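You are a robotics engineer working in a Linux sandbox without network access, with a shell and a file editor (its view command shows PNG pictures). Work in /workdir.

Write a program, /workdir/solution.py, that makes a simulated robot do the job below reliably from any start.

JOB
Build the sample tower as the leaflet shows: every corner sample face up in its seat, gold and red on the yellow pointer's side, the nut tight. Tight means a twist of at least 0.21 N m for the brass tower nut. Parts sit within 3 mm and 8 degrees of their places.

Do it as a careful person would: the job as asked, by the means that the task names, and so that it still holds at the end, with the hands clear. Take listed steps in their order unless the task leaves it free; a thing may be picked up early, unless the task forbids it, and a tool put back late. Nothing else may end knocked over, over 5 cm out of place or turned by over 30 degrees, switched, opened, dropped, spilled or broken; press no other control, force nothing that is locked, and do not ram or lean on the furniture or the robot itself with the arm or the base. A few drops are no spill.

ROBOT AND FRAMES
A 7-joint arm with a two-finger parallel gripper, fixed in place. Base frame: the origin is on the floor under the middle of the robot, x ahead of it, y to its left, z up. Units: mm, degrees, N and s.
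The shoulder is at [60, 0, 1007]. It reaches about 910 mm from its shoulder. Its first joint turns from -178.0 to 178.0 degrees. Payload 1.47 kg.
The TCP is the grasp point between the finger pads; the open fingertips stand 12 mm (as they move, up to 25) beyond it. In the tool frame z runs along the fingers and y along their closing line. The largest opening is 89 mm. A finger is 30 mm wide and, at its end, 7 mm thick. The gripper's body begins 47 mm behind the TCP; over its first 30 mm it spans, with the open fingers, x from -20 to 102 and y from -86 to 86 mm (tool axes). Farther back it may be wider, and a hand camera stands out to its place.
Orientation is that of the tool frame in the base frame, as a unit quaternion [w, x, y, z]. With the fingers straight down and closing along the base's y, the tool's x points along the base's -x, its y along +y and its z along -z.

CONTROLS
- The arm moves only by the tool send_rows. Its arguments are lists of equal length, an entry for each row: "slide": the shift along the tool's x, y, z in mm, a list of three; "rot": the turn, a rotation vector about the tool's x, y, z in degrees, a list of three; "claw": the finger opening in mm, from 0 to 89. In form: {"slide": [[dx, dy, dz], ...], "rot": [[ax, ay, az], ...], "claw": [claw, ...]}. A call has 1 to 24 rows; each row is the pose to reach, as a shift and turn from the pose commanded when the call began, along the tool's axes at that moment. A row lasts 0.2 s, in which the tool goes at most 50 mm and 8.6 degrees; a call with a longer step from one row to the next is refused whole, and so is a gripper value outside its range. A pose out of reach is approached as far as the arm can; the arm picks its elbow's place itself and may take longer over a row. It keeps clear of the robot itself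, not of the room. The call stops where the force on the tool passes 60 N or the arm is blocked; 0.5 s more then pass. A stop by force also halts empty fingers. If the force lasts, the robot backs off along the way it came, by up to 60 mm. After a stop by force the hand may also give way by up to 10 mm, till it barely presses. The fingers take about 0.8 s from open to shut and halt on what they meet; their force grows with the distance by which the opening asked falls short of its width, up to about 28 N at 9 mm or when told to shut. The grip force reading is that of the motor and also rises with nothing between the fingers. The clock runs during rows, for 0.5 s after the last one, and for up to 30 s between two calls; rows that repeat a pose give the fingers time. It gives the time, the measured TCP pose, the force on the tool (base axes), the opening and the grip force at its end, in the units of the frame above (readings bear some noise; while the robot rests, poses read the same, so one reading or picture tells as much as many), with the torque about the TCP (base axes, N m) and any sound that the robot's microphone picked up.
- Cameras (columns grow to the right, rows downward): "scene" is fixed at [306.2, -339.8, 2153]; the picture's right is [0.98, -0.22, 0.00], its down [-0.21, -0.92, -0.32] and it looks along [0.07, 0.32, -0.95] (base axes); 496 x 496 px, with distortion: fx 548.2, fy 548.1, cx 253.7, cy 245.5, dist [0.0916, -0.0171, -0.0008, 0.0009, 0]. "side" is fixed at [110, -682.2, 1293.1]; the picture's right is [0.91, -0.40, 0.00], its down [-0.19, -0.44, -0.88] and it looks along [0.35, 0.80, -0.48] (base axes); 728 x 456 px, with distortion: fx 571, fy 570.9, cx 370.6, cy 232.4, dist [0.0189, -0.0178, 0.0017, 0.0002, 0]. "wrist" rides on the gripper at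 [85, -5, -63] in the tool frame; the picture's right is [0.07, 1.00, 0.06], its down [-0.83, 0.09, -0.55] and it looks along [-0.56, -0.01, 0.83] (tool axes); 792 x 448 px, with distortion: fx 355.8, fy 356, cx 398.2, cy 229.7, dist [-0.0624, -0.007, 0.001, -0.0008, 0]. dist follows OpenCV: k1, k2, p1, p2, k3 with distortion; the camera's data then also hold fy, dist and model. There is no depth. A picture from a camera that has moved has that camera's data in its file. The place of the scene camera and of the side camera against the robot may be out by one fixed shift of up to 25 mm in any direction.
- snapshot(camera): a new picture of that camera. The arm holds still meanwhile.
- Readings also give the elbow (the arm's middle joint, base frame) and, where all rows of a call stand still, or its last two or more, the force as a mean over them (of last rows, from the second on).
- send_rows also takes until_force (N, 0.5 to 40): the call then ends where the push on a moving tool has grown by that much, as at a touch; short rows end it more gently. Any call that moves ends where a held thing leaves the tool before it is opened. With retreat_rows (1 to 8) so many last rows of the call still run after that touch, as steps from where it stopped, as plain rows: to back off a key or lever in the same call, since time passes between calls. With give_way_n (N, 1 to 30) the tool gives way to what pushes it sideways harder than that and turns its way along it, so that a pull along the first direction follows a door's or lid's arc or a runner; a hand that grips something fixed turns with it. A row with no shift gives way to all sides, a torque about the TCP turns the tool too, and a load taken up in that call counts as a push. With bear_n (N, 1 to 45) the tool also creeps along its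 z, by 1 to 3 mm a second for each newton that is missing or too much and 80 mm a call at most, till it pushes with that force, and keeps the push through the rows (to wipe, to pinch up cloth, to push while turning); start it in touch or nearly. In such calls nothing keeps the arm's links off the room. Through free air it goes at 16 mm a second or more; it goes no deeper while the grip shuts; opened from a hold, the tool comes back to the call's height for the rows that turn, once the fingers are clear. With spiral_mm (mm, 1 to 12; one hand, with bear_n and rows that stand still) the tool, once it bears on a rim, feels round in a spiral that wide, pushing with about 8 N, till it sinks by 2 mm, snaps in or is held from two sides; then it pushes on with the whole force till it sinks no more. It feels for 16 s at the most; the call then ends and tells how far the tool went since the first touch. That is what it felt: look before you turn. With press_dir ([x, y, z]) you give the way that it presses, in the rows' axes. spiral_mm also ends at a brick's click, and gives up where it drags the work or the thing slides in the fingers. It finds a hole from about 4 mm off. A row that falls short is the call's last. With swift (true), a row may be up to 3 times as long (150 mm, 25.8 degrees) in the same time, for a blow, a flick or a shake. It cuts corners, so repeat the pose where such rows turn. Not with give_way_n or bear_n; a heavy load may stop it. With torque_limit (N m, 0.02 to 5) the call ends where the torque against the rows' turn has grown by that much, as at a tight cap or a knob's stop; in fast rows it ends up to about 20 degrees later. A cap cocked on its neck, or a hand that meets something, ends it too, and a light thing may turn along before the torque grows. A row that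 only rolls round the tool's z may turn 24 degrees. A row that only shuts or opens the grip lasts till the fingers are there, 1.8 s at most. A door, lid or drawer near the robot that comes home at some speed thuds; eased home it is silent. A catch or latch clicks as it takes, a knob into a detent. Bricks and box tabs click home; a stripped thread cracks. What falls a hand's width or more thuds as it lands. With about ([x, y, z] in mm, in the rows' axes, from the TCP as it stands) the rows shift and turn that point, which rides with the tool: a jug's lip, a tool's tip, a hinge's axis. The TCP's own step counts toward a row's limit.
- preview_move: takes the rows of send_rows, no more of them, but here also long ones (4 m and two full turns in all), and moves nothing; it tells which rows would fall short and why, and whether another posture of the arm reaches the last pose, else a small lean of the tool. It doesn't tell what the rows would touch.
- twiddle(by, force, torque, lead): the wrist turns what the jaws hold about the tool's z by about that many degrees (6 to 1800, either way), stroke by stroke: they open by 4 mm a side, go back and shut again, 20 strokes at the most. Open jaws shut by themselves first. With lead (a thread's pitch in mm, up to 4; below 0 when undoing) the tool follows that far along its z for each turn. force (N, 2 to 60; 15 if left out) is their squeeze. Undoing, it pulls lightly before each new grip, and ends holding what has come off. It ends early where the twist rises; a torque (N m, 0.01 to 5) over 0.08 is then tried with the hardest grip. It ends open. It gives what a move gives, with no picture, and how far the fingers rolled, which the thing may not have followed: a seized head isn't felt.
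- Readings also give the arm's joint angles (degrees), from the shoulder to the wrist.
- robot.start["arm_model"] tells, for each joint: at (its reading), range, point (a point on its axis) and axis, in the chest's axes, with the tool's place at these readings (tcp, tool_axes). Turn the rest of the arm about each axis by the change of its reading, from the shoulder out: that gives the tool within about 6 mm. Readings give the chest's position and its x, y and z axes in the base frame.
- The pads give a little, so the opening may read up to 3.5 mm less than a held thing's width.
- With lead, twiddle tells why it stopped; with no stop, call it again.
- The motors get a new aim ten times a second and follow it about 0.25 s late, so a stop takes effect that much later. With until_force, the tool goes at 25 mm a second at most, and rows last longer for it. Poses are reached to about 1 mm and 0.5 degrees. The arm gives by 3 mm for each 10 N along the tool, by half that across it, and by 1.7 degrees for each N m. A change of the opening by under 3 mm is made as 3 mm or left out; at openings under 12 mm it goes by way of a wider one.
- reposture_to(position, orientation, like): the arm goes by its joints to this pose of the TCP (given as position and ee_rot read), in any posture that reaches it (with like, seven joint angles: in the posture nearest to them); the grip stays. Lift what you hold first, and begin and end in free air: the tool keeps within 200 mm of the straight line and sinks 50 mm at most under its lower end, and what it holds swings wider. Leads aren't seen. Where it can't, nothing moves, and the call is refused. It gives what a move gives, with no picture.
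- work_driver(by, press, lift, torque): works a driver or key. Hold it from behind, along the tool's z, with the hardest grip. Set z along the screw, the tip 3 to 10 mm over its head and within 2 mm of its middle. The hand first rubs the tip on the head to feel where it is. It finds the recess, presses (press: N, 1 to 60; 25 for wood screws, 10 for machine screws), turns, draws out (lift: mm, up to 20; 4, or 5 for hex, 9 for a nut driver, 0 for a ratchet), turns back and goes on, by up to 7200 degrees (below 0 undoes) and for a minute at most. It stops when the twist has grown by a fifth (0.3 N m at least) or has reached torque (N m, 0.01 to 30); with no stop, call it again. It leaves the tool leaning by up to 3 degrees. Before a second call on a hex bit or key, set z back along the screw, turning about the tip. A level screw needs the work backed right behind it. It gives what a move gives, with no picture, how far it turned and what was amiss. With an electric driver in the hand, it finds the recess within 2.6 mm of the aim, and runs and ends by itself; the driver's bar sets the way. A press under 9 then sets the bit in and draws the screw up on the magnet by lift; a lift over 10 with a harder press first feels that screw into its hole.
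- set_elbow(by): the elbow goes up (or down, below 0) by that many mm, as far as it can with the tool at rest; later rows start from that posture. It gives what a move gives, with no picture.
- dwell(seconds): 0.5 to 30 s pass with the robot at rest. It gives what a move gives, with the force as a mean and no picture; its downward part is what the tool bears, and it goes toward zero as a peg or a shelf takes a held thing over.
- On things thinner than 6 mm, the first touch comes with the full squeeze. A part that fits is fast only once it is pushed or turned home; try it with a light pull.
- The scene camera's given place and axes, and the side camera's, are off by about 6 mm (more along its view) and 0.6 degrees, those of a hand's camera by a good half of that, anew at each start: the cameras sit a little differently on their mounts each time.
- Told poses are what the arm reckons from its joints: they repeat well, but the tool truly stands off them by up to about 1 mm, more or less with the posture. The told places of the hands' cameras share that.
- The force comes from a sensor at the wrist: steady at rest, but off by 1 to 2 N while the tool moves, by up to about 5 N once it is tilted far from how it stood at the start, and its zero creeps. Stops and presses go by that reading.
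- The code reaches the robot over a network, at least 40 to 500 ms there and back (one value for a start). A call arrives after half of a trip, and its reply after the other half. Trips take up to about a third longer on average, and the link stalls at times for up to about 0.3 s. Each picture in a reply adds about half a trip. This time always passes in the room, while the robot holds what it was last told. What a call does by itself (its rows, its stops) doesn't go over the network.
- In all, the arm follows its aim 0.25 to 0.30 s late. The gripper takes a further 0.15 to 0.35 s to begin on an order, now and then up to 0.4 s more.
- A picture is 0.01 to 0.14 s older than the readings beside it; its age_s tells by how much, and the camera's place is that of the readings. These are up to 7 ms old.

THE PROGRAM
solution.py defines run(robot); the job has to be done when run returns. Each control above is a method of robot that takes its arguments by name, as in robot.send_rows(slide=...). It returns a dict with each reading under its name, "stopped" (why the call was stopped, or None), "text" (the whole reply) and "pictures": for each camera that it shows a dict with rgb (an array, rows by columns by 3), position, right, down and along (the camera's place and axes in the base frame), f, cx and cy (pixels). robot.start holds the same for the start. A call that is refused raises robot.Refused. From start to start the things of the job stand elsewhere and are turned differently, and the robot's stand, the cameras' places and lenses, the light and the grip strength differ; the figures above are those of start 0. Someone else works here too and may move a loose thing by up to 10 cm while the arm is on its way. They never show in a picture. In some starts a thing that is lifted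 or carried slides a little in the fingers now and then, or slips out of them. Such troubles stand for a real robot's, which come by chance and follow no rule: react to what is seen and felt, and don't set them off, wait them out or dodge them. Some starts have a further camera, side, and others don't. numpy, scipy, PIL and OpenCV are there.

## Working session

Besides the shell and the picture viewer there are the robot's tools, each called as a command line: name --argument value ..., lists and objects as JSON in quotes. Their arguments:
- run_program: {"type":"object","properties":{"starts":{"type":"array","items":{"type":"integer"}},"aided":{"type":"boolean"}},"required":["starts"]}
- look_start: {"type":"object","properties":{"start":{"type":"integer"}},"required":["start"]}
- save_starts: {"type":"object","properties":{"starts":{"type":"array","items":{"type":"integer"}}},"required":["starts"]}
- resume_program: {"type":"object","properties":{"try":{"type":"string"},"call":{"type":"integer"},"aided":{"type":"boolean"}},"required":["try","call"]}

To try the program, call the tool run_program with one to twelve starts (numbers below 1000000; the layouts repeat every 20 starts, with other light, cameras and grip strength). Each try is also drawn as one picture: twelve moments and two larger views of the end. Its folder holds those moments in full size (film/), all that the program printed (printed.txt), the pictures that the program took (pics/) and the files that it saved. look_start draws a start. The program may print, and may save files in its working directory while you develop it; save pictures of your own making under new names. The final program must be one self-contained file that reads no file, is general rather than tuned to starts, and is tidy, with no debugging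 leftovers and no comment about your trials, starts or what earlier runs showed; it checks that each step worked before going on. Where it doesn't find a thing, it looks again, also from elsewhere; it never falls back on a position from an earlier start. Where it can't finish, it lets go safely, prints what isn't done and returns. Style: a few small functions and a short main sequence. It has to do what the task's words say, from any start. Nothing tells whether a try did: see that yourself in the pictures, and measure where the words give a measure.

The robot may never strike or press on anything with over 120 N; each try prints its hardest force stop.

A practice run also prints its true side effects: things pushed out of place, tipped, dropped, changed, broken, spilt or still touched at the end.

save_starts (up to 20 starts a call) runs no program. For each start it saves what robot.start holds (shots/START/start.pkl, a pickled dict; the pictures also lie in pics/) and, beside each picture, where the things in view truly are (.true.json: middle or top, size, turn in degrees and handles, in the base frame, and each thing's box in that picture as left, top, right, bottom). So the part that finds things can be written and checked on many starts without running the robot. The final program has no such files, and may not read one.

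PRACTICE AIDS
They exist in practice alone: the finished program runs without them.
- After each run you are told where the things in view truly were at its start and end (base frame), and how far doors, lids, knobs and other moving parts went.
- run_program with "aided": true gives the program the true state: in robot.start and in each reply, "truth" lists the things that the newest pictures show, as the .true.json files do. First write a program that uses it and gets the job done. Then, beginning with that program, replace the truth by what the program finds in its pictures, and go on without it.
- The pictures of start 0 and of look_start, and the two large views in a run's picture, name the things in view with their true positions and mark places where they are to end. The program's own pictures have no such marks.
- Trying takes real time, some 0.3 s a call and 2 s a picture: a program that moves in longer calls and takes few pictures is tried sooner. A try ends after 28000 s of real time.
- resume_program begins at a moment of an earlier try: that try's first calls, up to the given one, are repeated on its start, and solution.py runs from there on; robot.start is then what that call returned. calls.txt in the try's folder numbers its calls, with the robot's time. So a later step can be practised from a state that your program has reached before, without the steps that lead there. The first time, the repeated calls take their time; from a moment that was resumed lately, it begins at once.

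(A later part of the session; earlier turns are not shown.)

```bash
cd /workdir; wc -l src/*.py dev/*.py; cat dev/build.sh; cat dev/debug.py
```

```text
    83 src/a_geom.py
    80 src/b_shape.py
    74 src/c_parts.py
   163 src/d_view.py
   326 src/e_find.py
   120 src/f_arm.py
   108 src/g_plan.py
   197 src/h_bench.py
   304 src/i_task.py
    55 dev/base.py
    44 dev/common.py
    23 dev/debug.py
    65 dev/dims.py
    24 dev/dims2.py
    35 dev/dims3.py
    34 dev/e1.py
    33 dev/e2.py
    46 dev/e3.py
    18 dev/e4.py
    51 dev/kin.py
    12 dev/mont.py
    12 dev/show.py
    33 dev/t_find.py
    18 dev/t_plan.py
  1958 total
#!/bin/bash
# usage: build.sh [final | extra.py]
cd /workdir
if [ "$1" = final ]; then cat src/*.py | grep -v '#D$' > solution.py; else cat src/*.py dev/debug.py $1 > solution.py; fi
python3 -c "import ast;ast.parse(open('solution.py').read())"
import pickle, time, traceback
np.set_printoptions(precision=1, suppress=True, linewidth=200)
LOG=[]; STATE={}
def six(T): return np.r_[T[:3,3], rotvec(T)]
def say(*a): print(*[('%.2f'%x if isinstance(x,(float,np.floating)) else x[:45] if isinstance(x,str) and x.startswith('stopped') else x) for x in a])
def keep(tag, views, things=()):
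    for v in views:
        if not hasattr(v,'u8'): v.u8=v.rgb.astype(np.uint8)
        LOG.append((tag, v.__dict__|{'rgb':v.u8}, [(t.kind.name,t.pose.copy()) for t in things]))
    return '#%d'%(len(LOG)-1)
_run=run
def run(robot):
    t0=time.time(); c0=time.process_time()
    try: _run(robot)
    except Exception: traceback.print_exc(file=__import__('sys').stdout); raise
    finally:
        b=STATE.get('bench'); pickle.dump((LOG,getattr(b,'scale',1)),open('log.pkl','wb'))
        if hasattr(b,'table'): pickle.dump(b.table.__dict__,open('table.pkl','wb'))
        open('trace.txt','w').write('\n'.join(TRACE)); _print('wall %.0f cpu %.0f'%(time.time()-t0,time.process_time()-c0))
TRACE=[]; _print=print
def print(*a,**k):
    s=' '.join(map(str,a)); TRACE.append(s)
    if s[:1] in '!N': _print(s[:200])
```

```bash
cd /workdir; cat src/a_geom.py src/b_shape.py src/c_parts.py src/d_view.py
```

```text
"""Builds the sample tower: three rounds of sleeve, tier and four corner samples, then header and nut.

Units are mm, degrees and N. A pose is a 4x4 matrix in the robot's base frame.
"""
import collections
import itertools

import cv2
import numpy as np
from scipy import ndimage
from scipy.spatial import cKDTree

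X, Y, Z = np.eye(3)
FINGERS_DOWN = np.diag([1.0, -1.0, -1.0, 1.0])


class Trouble(Exception):
    """A step did not work out."""


# ---------------------------------------------------------------- poses

def wrap(angle, period=360.0):
    return (angle + period / 2) % period - period / 2


def unit(v):
    return v / np.maximum(np.linalg.norm(v, axis=-1, keepdims=True), 1e-9)


def shift(x=0.0, y=0.0, z=0.0):
    pose = np.eye(4)
    pose[:3, 3] = x, y, z
    return pose


def turn(rotvec):
    pose = np.eye(4)
    pose[:3, :3] = cv2.Rodrigues(np.radians(np.asarray(rotvec, float)))[0]
    return pose


def rotvec(pose):
    return np.degrees(cv2.Rodrigues(np.ascontiguousarray(pose[:3, :3]))[0].ravel())


def nudge(six):
    """A pose from a shift and a rotation vector."""
    return shift(*six[:3]) @ turn(six[3:6])


def inv(pose):
    return np.linalg.inv(pose)


def apply(pose, points):
    return np.asarray(points, float) @ pose[:3, :3].T + pose[:3, 3]


def bearing(v):
    return np.degrees(np.arctan2(v[1], v[0]))


def swing(a, b):
    """The shortest turn that takes direction a to direction b, as a rotation vector."""
    axis = np.cross(a, b)
    return unit(axis) * np.degrees(np.arctan2(np.linalg.norm(axis), np.dot(a, b)))


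def tilt(pose):
    return np.degrees(np.arccos(np.clip(pose[2, 2], -1, 1)))


def apart(a, b):
    """Distance and angle between two poses."""
    return np.linalg.norm(a[:3, 3] - b[:3, 3]), np.linalg.norm(rotvec(inv(a) @ b))


def hand_at(point, heading, lean=0.0):
    """Tool pose, fingers down, its camera on the heading's side; a positive lean lowers the camera."""
    return shift(*point) @ turn(Z * heading) @ turn(Y * lean) @ FINGERS_DOWN


# ---------------------------------------------------------------- shapes

def prism(outline, low, high, hole=False):
    """A loft (rings, hole) that stands on a counter-clockwise outline."""
    return [np.c_[outline, np.full(len(outline), z)] for z in (low, high)], hole


def mitre(profile, corner, length):
    """An L-shaped loft: its outer corner at (corner, corner), its profile as (way in from outside, height)."""
    side, z = corner - np.array(profile)[:, 0], np.array(profile)[:, 1]
    end = np.full(len(z), corner - length)
    return [np.c_[side, end, z], np.c_[side, side, z], np.c_[end, side, z]], False


def rectangle(x0, x1, y0, y1):
    return np.array([(x0, y0), (x1, y0), (x1, y1), (x0, y1)], float)


def square(half):
    return rectangle(-half, half, -half, half)


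def circle(radius, count=36):
    angles = np.arange(count) * 2 * np.pi / count
    return radius * np.c_[np.cos(angles), np.sin(angles)]


def loft_edges(rings, hole):
    """The edges of a loft as (start, end, normal of one face, normal of the other)."""
    ahead = [np.roll(ring, -1, 0) for ring in rings]
    sides = [unit(np.cross(ahead[k] - rings[k], rings[k + 1] - rings[k])) for k in range(len(rings) - 1)]
    last = unit(rings[-1] - rings[-2])
    if hole:
        return [(rings[-1], ahead[-1], last, -last)]
    edges = [(rings[0], ahead[0], sides[0], unit(rings[0] - rings[1])), (rings[-1], ahead[-1], sides[-1], last)]
    return edges + [(rings[k], rings[k + 1], side, np.roll(side, 1, 0)) for k, side in enumerate(sides)]


class Shape:
    """A polyhedral model made of lofts, with points spread along its edges."""

    def __init__(self, lofts, spacing=2.0):
        self.faces = []
        for rings, hole in lofts:
            if not hole:
                self.faces += [rings[0], rings[-1]]
                for a, b in zip(rings, rings[1:]):
                    self.faces += list(np.stack([a, np.roll(a, -1, 0), np.roll(b, -1, 0), b], 1))
        self.corners = np.vstack(self.faces)
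        quads = np.array([face for face in self.faces if len(face) == 4])
        self.quad_normals = unit(np.cross(quads[:, 2] - quads[:, 0], quads[:, 3] - quads[:, 1]))
        self.quad_levels = (self.quad_normals * quads[:, 0]).sum(1)
        self.quads = quads
        edges = np.concatenate([np.stack(e, 1) for loft in lofts for e in loft_edges(*loft)])
        counts = np.maximum(1, np.linalg.norm(edges[:, 1] - edges[:, 0], axis=1) // spacing).astype(int)
        self.share = np.concatenate([(np.arange(n) + 1.0) / (n + 1) for n in counts])
        self.counts = counts
        edges = np.repeat(edges, counts, 0)
        self.points = edges[:, 0] + self.share[:, None] * (edges[:, 1] - edges[:, 0])
        self.tangents = unit(edges[:, 1] - edges[:, 0])
        self.normals = edges[:, 2:]

    def hides(self, eye, points):
        """Which points lie behind this shape, seen from the eye."""
        rays = points - eye
        spokes = self.quads - eye
        sides = rays @ np.cross(spokes, np.roll(spokes, -1, 1)).reshape(-1, 3).T > 0
        within = sides.reshape(len(rays), -1, 4).sum(2) % 4 == 0
        eye_side = np.sign(self.quad_normals @ eye - self.quad_levels)
        return (within & ((points @ self.quad_normals.T - self.quad_levels) * eye_side < -0.1)).any(1)

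    def outline(self, eye):
        """Indices of the edge points that show from the eye, and which of them are mere creases."""
        front = (self.normals * (eye - self.points)[:, None]).sum(2) > 0
        crease = front.all(1) & ((self.normals[:, 0] * self.normals[:, 1]).sum(1) < 0.3)
        shown = np.flatnonzero(crease | (front[:, 0] != front[:, 1]))
        shown = shown[~self.hides(eye, self.points[shown])]
        return shown, crease[shown]


# ---------------------------------------------------------------- the kit (sizes before scaling)

STACK_STEP = 22.8                      # height of a sleeve, and of a tier with its hub
PLATE, FENCE_TOP, HUB = 5.7, 4.6, 12.3
FOOT_RADIUS, FOOT_RIM, FOOT_TOP, ROD_SHOULDER, ROD_TOP = 66.5, 10.0, 16.7, 179.5, 189.8
HEADER_HEIGHT, NUT_HEIGHT, PITCH = 26.5, 14.4, 1.5
SIZES = ("large", "medium", "small")
TIERS = {"large": (81.4, 44.4, 58.45), "medium": (66.2, 36.4, 46.95), "small": (51.9, 28.4, 36.5)}
SAMPLES = {"large": (68.6, 22.6, 17.0), "medium": (55.2, 18.9, 16.0), "small": (41.9, 15.1, 15.1)}
SEAT_TURNS = {"white": 180, "blue": 90, "red": 0, "gold": 270}     # from the corner left of the pointer
STEPS = [name for size in SIZES for name in ["sleeve", f"{size} tier"] + [f"{size} {colour} sample" for colour in SEAT_TURNS]]
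STEPS += ["header", "nut"]
OTHER_RESTS = {"sleeve": [(Y * 90, 360)], "header": [(X * 90, 360)]}


def tier_lofts(half, fence_length, block):
    fence = mitre([(0, 0), (2.6, 0), (2.6, 3.0), (1.8, 4.2), (-0.2, FENCE_TOP)], half, fence_length)[0]
    stop = [np.c_[rectangle(block - 13.25, block - cut, block - 13.25, block - cut), [z] * 4]
            for cut, z in ((0, 0), (0, 2.5), (1.25, FENCE_TOP))]
    seats = [([apply(shift(z=PLATE) @ turn(Z * angle), ring) for ring in rings], False)
             for angle in SEAT_TURNS.values() for rings in (fence, stop)]
    return [prism(square(half), 0, PLATE), prism(square(HUB), PLATE, STACK_STEP),
            prism(square(5.0), 0, STACK_STEP, hole=True)] + seats


def sample_lofts(length, w, h):
    moulding = [(0, 0), (w - 3.8, 0), (w - 3.8, 5.4), (w, 5.4), (w, 0.71 * h), (0.82 * w, 0.86 * h),
                (0.5 * w, 0.83 * h), (0.27 * w, 0.98 * h), (0.1 * w, h), (0, 0.89 * h)]
    return [mitre(moulding, length / 2, length)]


def foot_lofts():
    """The foot, its pointer along x, the square rod and the stud."""
    return [prism(circle(FOOT_RADIUS, 72), 0, FOOT_RIM), prism(np.array([(59, -14.7), (95.5, 0), (59, 14.7)]), 0, 12.3),
            prism(square(4.75), FOOT_TOP, ROD_SHOULDER), prism(circle(3.4, 16), ROD_SHOULDER, ROD_TOP)]


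class Kind:
    """A kind of part: its form, colour, size class, and the turn after which it looks the same."""

    def __init__(self, form, colour, period, lofts, scale, size=None):
        self.form, self.colour, self.period, self.scale, self.size = form, colour, period, scale, size
        self.name = " ".join(word for word in (size, colour if form == "sample" else None, form) if word)
        lofts = [([ring * scale for ring in rings], hole) for rings, hole in lofts]
        self.shape, self.blob = Shape(lofts, 3.0 if form in ("tier", "foot") else 2.0), Shape(lofts[:1])
        self.height = self.shape.corners[:, 2].max()
        self.radius = np.linalg.norm(self.blob.corners[:, :2], axis=1).max()
        self.rests = [(np.eye(4), period)] + [(self.laid(turn(way)), period) for way, period in OTHER_RESTS.get(form, ())]
        self.twins = [np.eye(4)] + [shift(z=self.height) @ turn(X * 180)] * (form in ("sleeve",))

    def laid(self, attitude):
        corners = apply(attitude, self.blob.corners)
        return shift(*-(corners.min(0) + corners.max(0))[:2] / 2, -corners[:, 2].min()) @ attitude

    def alike(self, a, b, distance, angle):
        """Whether two poses of this kind of part are much the same, allowing for its symmetry."""
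        change, middle = inv(a) @ b, Z * self.height / 2
        lean = min(tilt(change), 180 - tilt(change)) if self.form == "sleeve" else tilt(change)
        twist = abs(wrap(bearing(change[:2, 0]), self.period)) if self.period else 0
        return np.linalg.norm(apply(change, middle) - middle) < distance and max(lean, twist) < angle


def make_kit(scale):
    nut = [np.c_[circle(r), [z] * 36] for r, z in ((14.8, 0), (14.8, 12.8), (13.8, NUT_HEIGHT))]
    sleeve = [prism(circle(12.3), 0, STACK_STEP), prism(circle(6.95), 0, STACK_STEP, hole=True)]
    header = [prism(rectangle(-34, 34, -10.35, 10.35), 0, HEADER_HEIGHT), prism(square(5), 0, HEADER_HEIGHT, hole=True)]
    kinds = [Kind("foot", "slate", 0, foot_lofts(), scale), Kind("sleeve", "black", 0, sleeve, scale),
             Kind("header", "green", 180, header, scale), Kind("nut", "brass", 0, [(nut, False)], scale)]
    for size in SIZES:
        kinds.append(Kind("tier", "wood", 90, tier_lofts(*TIERS[size]), scale, size))
        kinds += [Kind("sample", colour, 360, sample_lofts(*SAMPLES[size]), scale, size) for colour in SEAT_TURNS]
    return {kind.name: kind for kind in kinds}


# ---------------------------------------------------------------- pictures

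def fingertip(opening):
    """How far the fingertips stand beyond the TCP."""
    return np.sqrt(55.0 ** 2 - (opening / 2 - 9.0) ** 2) - 29.9


def finger_boxes(opening):
    """The fingers and their links as (low corner, high corner) in the tool frame."""
    tip, pad = fingertip(opening), opening / 2
    one = [((-16, pad, tip - 22), (16, pad + 8, tip)), ((-16, pad, tip - 38), (16, pad + 13, tip - 22)),
           ((-17, pad, tip - 50), (17, pad + 24, tip - 38)), ((-17, min(pad, 12), -47), (17, pad + 34, tip - 50))]
    return one + [((a[0], -b[1], a[2]), (b[0], -a[1], b[2])) for a, b in one]


class View:
    """A picture of the wrist camera, with the hand's pose and opening."""

    def __init__(self, picture, hand, opening, mount_error):
        self.rgb = np.asarray(picture["rgb"], np.float32)
        self.focal = np.array([picture["f"], picture.get("fy", picture["f"])])
        self.centre = np.array([picture["cx"], picture["cy"]])
        self.dist = np.asarray(picture.get("dist", np.zeros(5)), float)
        u, _, vt = np.linalg.svd(np.array([picture[k] for k in ("right", "down", "along")], float).T)
        self.told = shift(*picture["position"])
        self.told[:3, :3] = u @ vt
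        self.hand, self.opening, self.mount_error = hand, opening, mount_error

    @property
    def pose(self):
        return self.told @ nudge(self.mount_error)

    def lens(self, points):
        """Pixels of points that are given in the camera's frame."""
        depth = np.maximum(points[..., 2], np.hypot(points[..., 0], points[..., 1]) / 1.7)
        x, y = points[..., 0] / depth, points[..., 1] / depth
        k1, k2, p1, p2, k3 = self.dist
        r2 = x * x + y * y
        gain = 1 + r2 * (k1 + r2 * (k2 + r2 * k3))
        bent = [x * gain + 2 * p1 * x * y + p2 * (r2 + 2 * x * x), y * gain + p1 * (r2 + 2 * y * y) + 2 * p2 * x * y]
        return np.stack(bent, -1) * self.focal + self.centre

    def pixels(self, points):
        return self.lens(apply(inv(self.pose), points))

    def read(self, pixels):
        grid = pixels.astype(np.float32).reshape(len(pixels), -1, 2)
        colours = cv2.remap(self.rgb, grid, None, cv2.INTER_CUBIC, borderMode=cv2.BORDER_REPLICATE)
        return np.clip(colours, 0, 255).reshape(pixels.shape[:-1] + (3,))

    def shows(self, points):
        """Which points are in the picture and not behind the hand."""
        local = apply(inv(self.pose), points)
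        pixels = self.lens(local)
        shown = np.hypot(local[..., 0], local[..., 1]) < 1.6 * local[..., 2]
        shown &= ((pixels > 3) & (pixels < np.array(self.rgb.shape[1::-1]) - 4)).all(-1)
        eye = apply(inv(self.hand), self.pose[:3, 3])
        slopes = 1 / (apply(inv(self.hand), points) - eye + 1e-9)
        for low, high in finger_boxes(self.opening) + [((-30, -52, -150), (30, 52, -45))]:
            a, b = (np.array(low) - (1, 0.7, 1) - eye) * slopes, (np.array(high) + (1, 0.7, 1) - eye) * slopes
            shown &= np.minimum(a, b).max(-1).clip(0) > np.maximum(a, b).min(-1).clip(None, 1)
        return shown


# ---------------------------------------------------------------- fitting shapes to the edges in pictures

class Edges:
    """A shape's outline in one view, with the picture's edge strength across it."""
    STEP = 0.5

    def __init__(self, view, shape, in_camera, reach, screens):
        shown, crease = shape.outline(inv(in_camera)[:3, 3])
        points = shape.points[shown]
        pixels = view.lens(apply(in_camera, points))
        along = view.lens(apply(in_camera, points + shape.tangents[shown])) - pixels
        length, along = np.linalg.norm(along, axis=1), unit(along)
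        across = along[:, ::-1] * (1, -1)
        world = apply(view.pose @ in_camera, points)
        keep = view.shows(world)
        for screen, pose in screens:
            keep &= ~screen.hides(apply(inv(pose), view.pose[:3, 3]), apply(inv(pose), world))
        self.shown = keep.mean()
        weights = np.minimum(length, 1.5) * np.where(crease, 0.4, 1.0)
        a, b = cKDTree(pixels).query_pairs(4.5, output_type="ndarray").T
        gap = np.abs(((pixels[a] - pixels[b]) * across[a]).sum(1))
        twin = (gap > 0.6) & (gap < 3.5) & (np.abs((along[a] * along[b]).sum(1)) > 0.98)
        crowded = np.unique(np.r_[a[twin], b[twin]])
        weights[crowded] *= np.where(crease[crowded], 0.02, 0.3)
        self.view, self.points, self.pixels = view, points[keep], pixels[keep]
        self.across, self.weights = across[keep], weights[keep]
        self.offsets = np.arange(-reach, reach + 0.1, self.STEP)
        self.strength = self.measure(along[keep]) if keep.any() else np.zeros((0, len(self.offsets)))

    def measure(self, along):
        steps = np.arange(self.offsets[0] - 2, self.offsets[-1] + 2.1, self.STEP)
        line = self.pixels[:, None] + steps[:, None] * self.across[:, None]
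        colours = sum(self.view.read(line + k * along[:, None]) for k in (-1.2, 0, 1.2)) / 3
        slope = ndimage.gaussian_filter1d(colours, 1.2, 1, order=1) / self.STEP
        level = ndimage.uniform_filter1d(colours.mean(2), 25, 1) + 40
        return (np.linalg.norm(slope, axis=2) / level)[:, 4:-4]

    def moved(self, in_camera):
        """How far each point moves across its edge, in pixels, if the shape stands so."""
        return ((self.view.lens(apply(in_camera, self.points)) - self.pixels) * self.across).sum(1)


def best_draw(strength, slopes, weights, reach):
    """Searches the parameters at random, ever more narrowly, for the most edge under the outline."""
    random = np.random.default_rng(0)
    merit = strength / (strength + 0.06)
    size = slopes.shape[1]
    draws, spread = random.normal(size=(1500, size)), 1.0
    for blur in (2.5, 1.8, 1.2, 0.8, 0.5):
        table = ndimage.gaussian_filter1d(merit, blur / Edges.STEP, 1)
        table -= 0.5 * ndimage.gaussian_filter1d(merit, 3 * blur / Edges.STEP, 1)
        table[:, [0, -1]] = table.mean()
        columns = np.clip((draws @ slopes.T + reach) / Edges.STEP + 0.5, 0, merit.shape[1] - 1).astype(int)
        scores = table[np.arange(len(table)), columns] @ weights / weights.sum() - 0.001 * (draws ** 2).sum(1)
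        best = draws[np.argsort(-scores)[:20]]
        spread *= 0.5
        steps = best[random.integers(20, size=600)] - best[random.integers(20, size=600)]
        draws = np.r_[best, np.repeat(best, 30, 0) + 0.5 * steps + 0.4 * spread * random.normal(size=(600, size))]
    return best[0]


def nearest_peaks(strength, offsets):
    """For each point the offset and strength of the likeliest edge near it."""
    left, middle, right = strength[:, :-2], strength[:, 1:-1], strength[:, 2:]
    merit = ((middle > left) & (middle >= right)) * middle * np.exp(-(offsets[1:-1] / 1.6) ** 2)
    at = np.arange(len(merit)), merit.argmax(1)
    fine = 0.5 * (right[at] - left[at]) / np.maximum(2 * middle[at] - left[at] - right[at], 1e-9)
    return offsets[1:-1][at[1]] + np.clip(fine, -1, 1) * Edges.STEP, middle[at] * (merit[at] > 0)


def fit(pairs, place, size, search=True, screens=(), start=None):
    """Finds the parameters x that lay the shapes' outlines on the pictures' edges.

    pairs lists (view, shape), place(x) gives each pair's pose in its camera, and x is expected to be
    of order one. Returns x and the share of the outlines that lies on an edge.
    """
    x = np.zeros(size) if start is None else np.array(start, float)
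    for reach in (20, 3, 3, 2.5) if search else (3, 3, 2.5):
        edges = [Edges(view, shape, pose, reach, screens) for (view, shape), pose in zip(pairs, place(x))]
        weights = np.concatenate([e.weights for e in edges])
        if weights.sum() < 5:
            return x, 0.0
        strength = np.vstack([e.strength for e in edges])
        slopes = np.array([np.concatenate([e.moved(pose) for e, pose in zip(edges, place(x + 0.01 * step))])
                           for step in np.eye(size)]).T / 0.01
        if reach > 3:
            some = slice(None, None, 1 + len(weights) // 500)
            x = x + best_draw(strength[some], slopes[some], weights[some], reach)
            continue
        found, peak = nearest_peaks(strength, edges[0].offsets)
        clear = weights * peak ** 2 / (peak ** 2 + 0.03 ** 2)
        change = np.zeros(size)
        for width in (1.5, 1.0, 0.7, 0.7):
            trust = clear / (1 + ((found - slopes @ change) / width) ** 2) ** 2
            change = np.linalg.solve((slopes.T * trust) @ slopes + np.eye(size), slopes.T @ (trust * found) - x)
        x = x + change
    return x, clear[np.abs(found - slopes @ change) < 0.9].sum() / weights.sum()
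```

```bash
cd /workdir; cat src/e_find.py
```

```text
# ---------------------------------------------------------------- finding things

class Thing:
    def __init__(self, kind, pose, score=0.0):
        self.kind, self.pose, self.score = kind, pose, score

    @property
    def middle(self):
        return apply(self.pose, Z * self.kind.height / 2)

    @property
    def points(self):
        return apply(self.pose, self.kind.shape.points)

    @property
    def footprint(self):
        return cv2.convexHull(apply(self.pose, self.kind.blob.corners)[:, :2].astype(np.float32))


def ramp(value, zero, one):
    return np.clip((value - zero) / (one - zero), 0, 1)


def disc(radius):
    return cv2.getStructuringElement(cv2.MORPH_ELLIPSE, (2 * int(radius) + 1,) * 2)


def colour_masks(rgb, valid):
    """How much each cell of a top view looks like the table and like each of the kit's colours."""
    hue, sat, val = cv2.split(cv2.cvtColor(rgb, cv2.COLOR_RGB2HSV))

    def tinted(middle, width, least):
        return ramp(np.abs(wrap(hue - middle)), width + 8, width) * ramp(sat, least - 0.06, least + 0.06)

    def against(ground):
        ground = (ground & valid).astype(np.float32)
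        return val * (cv2.blur(ground, (61, 61)) + 1e-3) / (cv2.blur(ground * val, (61, 61)) + 0.12)

    green = ramp(np.log(rgb + 5) @ np.float32([-0.65, 1, -0.35]), 0.09, 0.14) * tinted(140, 50, 0.08)
    warm = tinted(42, 21, 0.28)
    light = val / np.maximum(cv2.medianBlur(np.where(valid, val, np.median(np.r_[val[valid], 100])).clip(0, 255).astype(np.uint8), 61), 10)
    off_table = cv2.morphologyEx(1 - green * valid, cv2.MORPH_CLOSE, np.ones((23, 23)))
    masks = {"table": green, "red": tinted(0, 14, 0.36), "blue": tinted(218, 18, 0.25), "yellow": tinted(48, 15, 0.35),
             "wood": cv2.morphologyEx(warm, cv2.MORPH_CLOSE, np.ones((3, 3))),
             "white": ramp(light, 1.15, 1.4) * ramp(sat, 0.36, 0.24) * (1 - green),
             "black": ramp(np.maximum(light, against((green < 0.5) & (sat < 0.25))), 0.85, 0.65) * ramp(sat * val, 28, 18),
             "green": green * np.maximum(off_table, ramp(against(green > 0.5), 0.95, 0.8))}
    masks["gold"] = np.maximum(warm, masks["white"] * cv2.dilate(tinted(42, 15, 0.55), np.ones((5, 5))))
    masks["black"] = cv2.morphologyEx(masks["black"], cv2.MORPH_CLOSE, disc(2))
    masks["brass"] = np.maximum(warm, masks["white"])
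    return {name: (mask * valid).astype(np.float32) for name, mask in masks.items()}


def level_grid(corner, count, cell, level):
    xs, ys = np.meshgrid(corner[0] + cell * np.arange(count), corner[1] + cell * np.arange(count))
    return np.stack([xs, ys, np.full(xs.shape, float(level))], -1)


class TopView:
    """A view thrown onto the level plane on which things stand."""
    CELL = 2.0

    def __init__(self, view, table):
        self.view, self.level, self.eye = view, table.level, view.pose[:3, 3]
        span = max(250, 1.1 * (self.eye[2] - self.level))
        self.corner = self.eye[:2] - span
        grid = level_grid(self.corner, 2 * int(span / self.CELL), self.CELL, self.level)
        self.valid = (view.shows(grid[::2, ::2]) & table.covers(grid[::2, ::2])).repeat(2, 0).repeat(2, 1)
        self.rgb = view.read(view.pixels(grid)) / table.white
        self.masks = colour_masks(self.rgb, self.valid)

    def cells(self, points):
        rays = points - self.eye
        reach = (self.level - self.eye[2]) / np.minimum(rays[..., 2:], -5)
        return (self.eye[:2] + rays[..., :2] * reach - self.corner) / self.CELL

    def places(self, cells):
        return np.concatenate([self.corner + cells * self.CELL, np.full(cells.shape[:-1] + (1,), self.level)], -1)

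    def sample(self, image, points):
        return ndimage.map_coordinates(image, np.moveaxis(self.cells(points), -1, 0)[::-1], order=0)

    def stamp(self, shape, pose, origin=(0, 0), size=None):
        """A shape's silhouette in the window of cells that begins at origin."""
        image = np.zeros(size or self.valid.shape, np.float32)
        corners = np.round((self.cells(apply(pose, shape.corners)) - origin) * 16).astype(np.int32)
        for face in np.split(corners, np.cumsum([len(face) for face in shape.faces])[:-1]):
            cv2.fillPoly(image, [face], 1.0, shift=4)
        return image * np.maximum(1.5 * cv2.blur(image, (3, 3)) - 0.5, 0)

    def uncovered(self, things):
        """The cells in view that these things do not take up."""
        taken = sum((self.stamp(thing.kind.shape, thing.pose) for thing in things), np.zeros(self.valid.shape))
        return (self.valid & (cv2.dilate(taken, disc(1)) == 0)).astype(np.float32)

    def overlap(self, thing, free):
        """How well a thing's silhouette and its colour cover each other, and how much of it is in view."""
        body = self.stamp(thing.kind.blob, thing.pose)
        rim, mask = cv2.dilate(body, np.ones((7, 7))) - body, self.masks[thing.kind.colour] * free
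        seen = np.vdot(body, free)
        return np.vdot(body, mask) / (seen + np.vdot(rim, mask) + 1), seen / (body.sum() + 1)

    def best_match(self, kind, rest, mask, free, centre, reach):
        """The best place and turn for a kind of thing, resting so, within reach of a cell."""
        attitude, period = rest
        half = int((kind.radius + 1.5 * kind.blob.corners[:, 2].max()) / self.CELL) + 4
        window = np.float32([[1, 0, half + reach - centre[0]], [0, 1, half + reach - centre[1]]])
        mask, free = (cv2.warpAffine(image, window, (2 * (half + reach) + 1,) * 2) for image in (mask, free))
        best = Thing(kind, np.eye(4))
        for angle in np.arange(0, max(period, 1), 6 if kind.form == "tier" else 12):
            pose = shift(*self.places(centre)) @ turn(Z * angle) @ attitude
            body = self.stamp(kind.blob, pose, centre - half, (2 * half + 1,) * 2)
            rim = cv2.dilate(body, np.ones((7, 7))) - body
            inside, around, seen = (cv2.matchTemplate(*pair, cv2.TM_CCORR) for pair in ((mask, body), (mask, rim), (free, body)))
            _, score, _, at = cv2.minMaxLoc(inside / (around + 0.7 * seen + 0.3 * body.sum()))
            if score > best.score:
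                best = Thing(kind, shift(*((np.array(at) - reach) * self.CELL)) @ pose, score)
        return best

    def proposals(self, family, free, others):
        """Rough guesses at things of one colour, from the patches that the other views bear out."""
        colour, radii = family[0].colour, [kind.radius / self.CELL for kind in family]
        least, mask, found = 0.5 * min(radii) ** 2, self.masks[colour] * free, []
        patches = cv2.morphologyEx((mask > 0.5).astype(np.uint8), cv2.MORPH_OPEN, disc(1 + min(radii) // 20 * 5))
        _, labels, stats, _ = cv2.connectedComponentsWithStats(patches)
        for label, (x, y, w, h, area) in list(enumerate(stats))[1:]:
            if not least < area < 2000 + 6 * max(radii) ** 2:
                continue
            places = self.places(np.argwhere(labels == label)[:, ::-1])
            echo = [(top.sample(top.masks[colour], places).sum(), top.sample(top.valid, places).sum()) for top in others]
            for _ in range(3 * (np.divide(*np.sum(echo, 0)) > 0.3)):
                centre, reach = np.array([x + w // 2, y + h // 2]), max(w, h) // 2
                guesses = [self.best_match(kind, rest, mask, free, centre, reach) for kind in family for rest in kind.rests]
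                best = max(guesses, key=lambda guess: guess.score)
                found += [guess for guess in guesses if guess.score > max(0.45, best.score - 0.1)]
                mask *= 1 - cv2.dilate(self.stamp(best.kind.blob, best.pose), disc(1))
                if best.score < 0.45 or mask[labels == label].sum() < least:
                    break
        return found

    def foot_guess(self, kind):
        """The likeliest round patch that is not table and has a yellow pointer at its rim."""
        inner = FOOT_RADIUS * kind.scale / self.CELL
        ys, xs = np.mgrid[-45:46, -45:46]

        def ring(image, low, high):
            kernel = ((np.hypot(xs, ys) >= low) & (np.hypot(xs, ys) < high)).astype(np.float32)
            return cv2.filter2D(image, -1, kernel / kernel.sum(), borderType=cv2.BORDER_CONSTANT)

        grey = self.valid - np.max([self.masks[colour] for colour in ("table", "red", "blue", "wood")], 0)
        merit = ring(grey, 0, inner - 1) ** 6 * ring(self.masks["table"], inner + 2, inner + 6)
        _, score, _, at = cv2.minMaxLoc(merit * ramp(ring(self.masks["yellow"], inner, inner + 9), 0, 0.02))
        poses = [shift(*self.places(np.array(at)) - FOOT_RIM * Z) @ turn(Z * angle) for angle in range(360)]
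        pointer = [self.sample(self.masks["yellow"], apply(pose, [(66, 0, 12), (74, 0, 12)])).sum() for pose in poses]
        return Thing(kind, poses[ndimage.gaussian_filter1d(pointer, 5, mode="wrap").argmax()], score)


def screens_of(things):
    return [(thing.kind.shape, thing.pose) for thing in things]


def refit_together(things, views, spread, frame, screens=(), search=True):
    """The move that lays things on the views' edges, and the share of their outlines that then fits.

    spread is how far they may be off, in mm and degrees along the frame's axes. Each of several
    views may shift a little against the others, as the arm's reckoning does.
    """
    cameras = [inv(view.pose) @ frame for view in views]
    poses = [inv(frame) @ thing.pose for thing in things]
    slack = 0.4 * (len(views) > 1)

    def place(x):
        move = nudge(x[:6] * spread)
        return [shift(*slack * x[6 + 2 * k:8 + 2 * k]) @ camera @ move @ pose for k, camera in enumerate(cameras) for pose in poses]

    pairs = [(view, thing.kind.shape) for view in views for thing in things]
    x, support = fit(pairs, place, 6 + 2 * len(views), search, screens_of(screens))
    return frame @ nudge(x[:6] * spread) @ inv(frame), support


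def refit(thing, views, spread, frame=None, screens=(), search=True):
    move, support = refit_together([thing], views, spread, shift(*thing.middle) if frame is None else frame, screens, search)
    return Thing(thing.kind, move @ thing.pose, support)


def coincide(a, b, share=0.5):
    """Whether two things would take up the same room."""
    if np.linalg.norm((a.middle - b.middle)[:2]) > max(a.kind.radius, b.kind.radius):
        return False
    a, b = a.footprint, b.footprint
    return cv2.intersectConvexConvex(a, b)[0] > share * min(cv2.contourArea(a), cv2.contourArea(b))


def levelled(thing):
    """A thing turned about its middle into the nearest of the attitudes in which it rests."""
    upright = min((swing(thing.pose[:3, :3] @ attitude[2, :3], Z) for attitude, _ in thing.kind.rests), key=np.linalg.norm)
    return Thing(thing.kind, shift(*thing.middle) @ turn(upright) @ shift(*-thing.middle) @ thing.pose)


def confirm(guess, tops, frees):
    """Fits a guess to the views that show it best, and scores it by edges and colour together."""
    rays = np.array([top.eye - guess.middle for top in tops])
    worth = np.array([top.overlap(guess, free)[1] for top, free in zip(tops, frees)]) ** 4
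    worth *= np.where(unit(rays)[:, 2] > 0.97, 0.7, 1) / np.linalg.norm(rays, axis=1)      # tops glare from right above
    best = [k for k in np.argsort(-worth)[:3] if worth[k] >= 0.1 * worth.max()]

    def fitted(start, spread):
        thing = refit(start, [tops[k].view for k in best], spread)
        thing.score = (thing.score + np.mean([tops[k].overlap(thing, frees[k])[0] for k in best])) / 2
        return thing

    flat = fitted(levelled(guess), (3, 3, 4, 0, 0, 4))
    if len(best) < 2 or not 0.45 < flat.score < 0.88:
        return flat
    tipped = fitted(fitted(guess, (3, 3, 4, 9, 9, 5)), (1.5, 1.5, 2, 5, 5, 2))
    return tipped if tipped.score > flat.score + 0.03 and apart(tipped.pose, levelled(tipped).pose)[1] > 3 else flat


def pick_out(candidates, wanted, least):
    """The surest candidates that fill the list of wanted kinds, and the kinds left over."""
    things, missing = [], list(wanted)
    for thing in sorted(candidates, key=lambda candidate: -candidate.score):
        if thing.score > least and thing.kind in missing and not any(coincide(thing, other) for other in things):
            things.append(thing)
            missing.remove(thing.kind)
    return things, missing


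def find_things(tops, wanted, known=(), believed=()):
    """Things of the wanted kinds beside the known ones; those believed to be in view are tried first."""
    frees = [top.uncovered(known) for top in tops]
    guesses = [thing for thing in believed if sum(top.overlap(thing, free)[1] for top, free in zip(tops, frees)) > 1.5]
    candidates = [confirm(thing, tops, frees) if thing in guesses else thing for thing in believed]
    for top, free in zip(tops, frees):
        sure, missing = pick_out(candidates, wanted, 0.8)
        free = free * top.uncovered(sure)
        for colour in sorted({kind.colour for kind in missing}):
            for guess in top.proposals([kind for kind in dict.fromkeys(missing) if kind.colour == colour], free, tops):
                if not any(old.kind is guess.kind and old.score > guess.score - 0.1
                           and guess.kind.alike(guess.pose, old.pose, 7, 15) for old in guesses):
                    guesses.append(guess)
                    candidates.append(confirm(guess, tops, frees))
    DEBUG[:] = candidates  #D
    return pick_out(candidates, wanted, 0.62)[0]


DEBUG = []  #D
def self_calibrate(thing, views):
    """The camera's error on its mount, and a thing's pose and scale, from varied views of that thing."""
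    spread = np.r_[3, 3, 5, 0.4, 0.4, 0.4, 5, 5, 8, 0.3, 0.3, 2, 0.04]

    def place(x):
        p = x[:13] * spread
        pose = thing.pose @ nudge(p[6:12]) @ np.diag([1 + p[12]] * 3 + [1])
        return [inv(shift(*0.5 * slack) @ view.told @ nudge(p[:6])) @ pose for view, slack in zip(views, x[13:].reshape(-1, 3))]

    pairs, size = [(view, thing.kind.shape) for view in views], 13 + 3 * len(views)
    x, support = fit(pairs, place, size, False, start=fit(pairs, place, size)[0])
    p = x[:13] * spread
    return p[:6], Thing(thing.kind, thing.pose @ nudge(p[6:12]), support), thing.kind.scale * (1.002 + p[12])


class Table:
    """The level of the mats, the colour of the light, and where the table's top lies bare."""
    CELL = 12.0

    def __init__(self, views, shoulder):
        def discord(level):
            grid = level_grid(shoulder[:2] + (150, -250), 80, 9.0, level)
            shown = np.array([view.shows(grid) for view in views])[..., None]
            colours = np.array([view.read(view.pixels(grid)) for view in views])
            tints = colours / (colours.sum(-1, keepdims=True) + 30)
            mean = (tints * shown).sum(0) / np.maximum(shown.sum(0), 1)
            return (np.abs(tints - mean) * shown).sum() / np.maximum(shown.sum(0) - 1, 0).sum()

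        rough = min(shoulder[2] - np.arange(160, 380, 20), key=discord)
        self.level = min(rough + np.arange(-15, 16, 5), key=discord) - PLATE
        self.shoulder, self.white = shoulder, np.ones(3, np.float32)
        self.grid = level_grid(shoulder[:2] + (-150, -750), 145, self.CELL, 0)
        self.extent = np.abs(np.linalg.norm((self.grid - shoulder)[..., :2], axis=-1) - 580) < 420
        self.green = self.bare = self.mats = self.extent

    def covers(self, points, region=None):
        cells = np.moveaxis(points - self.grid[0, 0], -1, 0)[1::-1] / self.CELL
        return ndimage.map_coordinates(self.extent if region is None else region, cells, order=0)

    def hull(self, points):
        cells = np.round((points[:, :2] - self.grid[0, 0, :2]) / self.CELL).astype(np.int32)
        return cv2.fillConvexPoly(np.zeros(self.extent.shape, np.uint8), cv2.convexHull(cells), 1) > 0

    def learn(self, views, tiers):
        """Takes the level and the grey of the mat from the tiers, then maps the green top."""
        self.level = np.median([tier.pose[2, 3] for tier in tiers])
        mat = np.vstack([apply(t.pose, t.kind.blob.points * (1, 1, 0) * (1 + 16 / t.kind.radius)) for t in tiers])
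        colours = np.vstack([view.read(view.pixels(mat))[view.shows(mat)] for view in views]) + 1
        tints = colours / colours.mean(1, keepdims=True)
        self.white = np.median(tints[tints[:, 1] < np.percentile(tints[:, 1], 70)], 0)
        tops, grid = [TopView(view, self) for view in views], self.grid + Z * self.level
        self.green = sum(top.sample(top.masks["table"] - 0.6 * top.valid, grid) for top in tops) > 0
        labels, _ = ndimage.label(ndimage.binary_opening(self.green))
        self.bare = (labels > 0) & (np.bincount(labels.ravel())[labels] > 40)
        corners = cv2.boxPoints(cv2.minAreaRect(self.grid[self.bare][:, :2].astype(np.float32)))
        self.extent &= ndimage.binary_dilation(self.hull(corners) | self.hull(mat))

    def learn_mats(self, groups):
        ground = sum(self.hull(np.vstack([thing.points for thing in group])) for group in groups if group) > 0
        self.mats = ndimage.binary_fill_holes(ground & ~self.green)

    def flat_spots(self, radius, bare_level):
        """Points on the mats and the bare top where a thing of this radius can lie flat."""
        room = [ndimage.distance_transform_edt(region)[::2, ::2] * self.CELL for region in (self.mats, self.bare)]
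        grid = self.grid[::2, ::2]
        return np.r_[grid[room[0] > min(radius, 30) + 25] + Z * self.level, grid[room[1] > radius + 25] + Z * bare_level]

    def clutter(self, tops, things):
        """Points on the leaflet and on whatever else hides the table outside the kit's ground."""
        ground = self.hull(np.vstack([thing.points[:, :2] for thing in things] + [circle(150) + self.shoulder[:2]]))
        cloud = np.stack([self.grid + Z * (self.level + height) for height in np.arange(0, 290, self.CELL)])
        solid = np.broadcast_to(self.extent & ~self.bare & ~ground, cloud.shape[:-1]).copy()
        for top in tops:
            solid &= top.sample(cv2.erode(top.masks["table"], disc(3)), cloud) < 0.8
        solid[0] = ndimage.binary_opening(solid[0], disc(3))
        solid = np.cumprod(solid, 0) > 0
        return cloud[solid & solid[5] & ~ndimage.binary_erosion(solid, border_value=1)]
```

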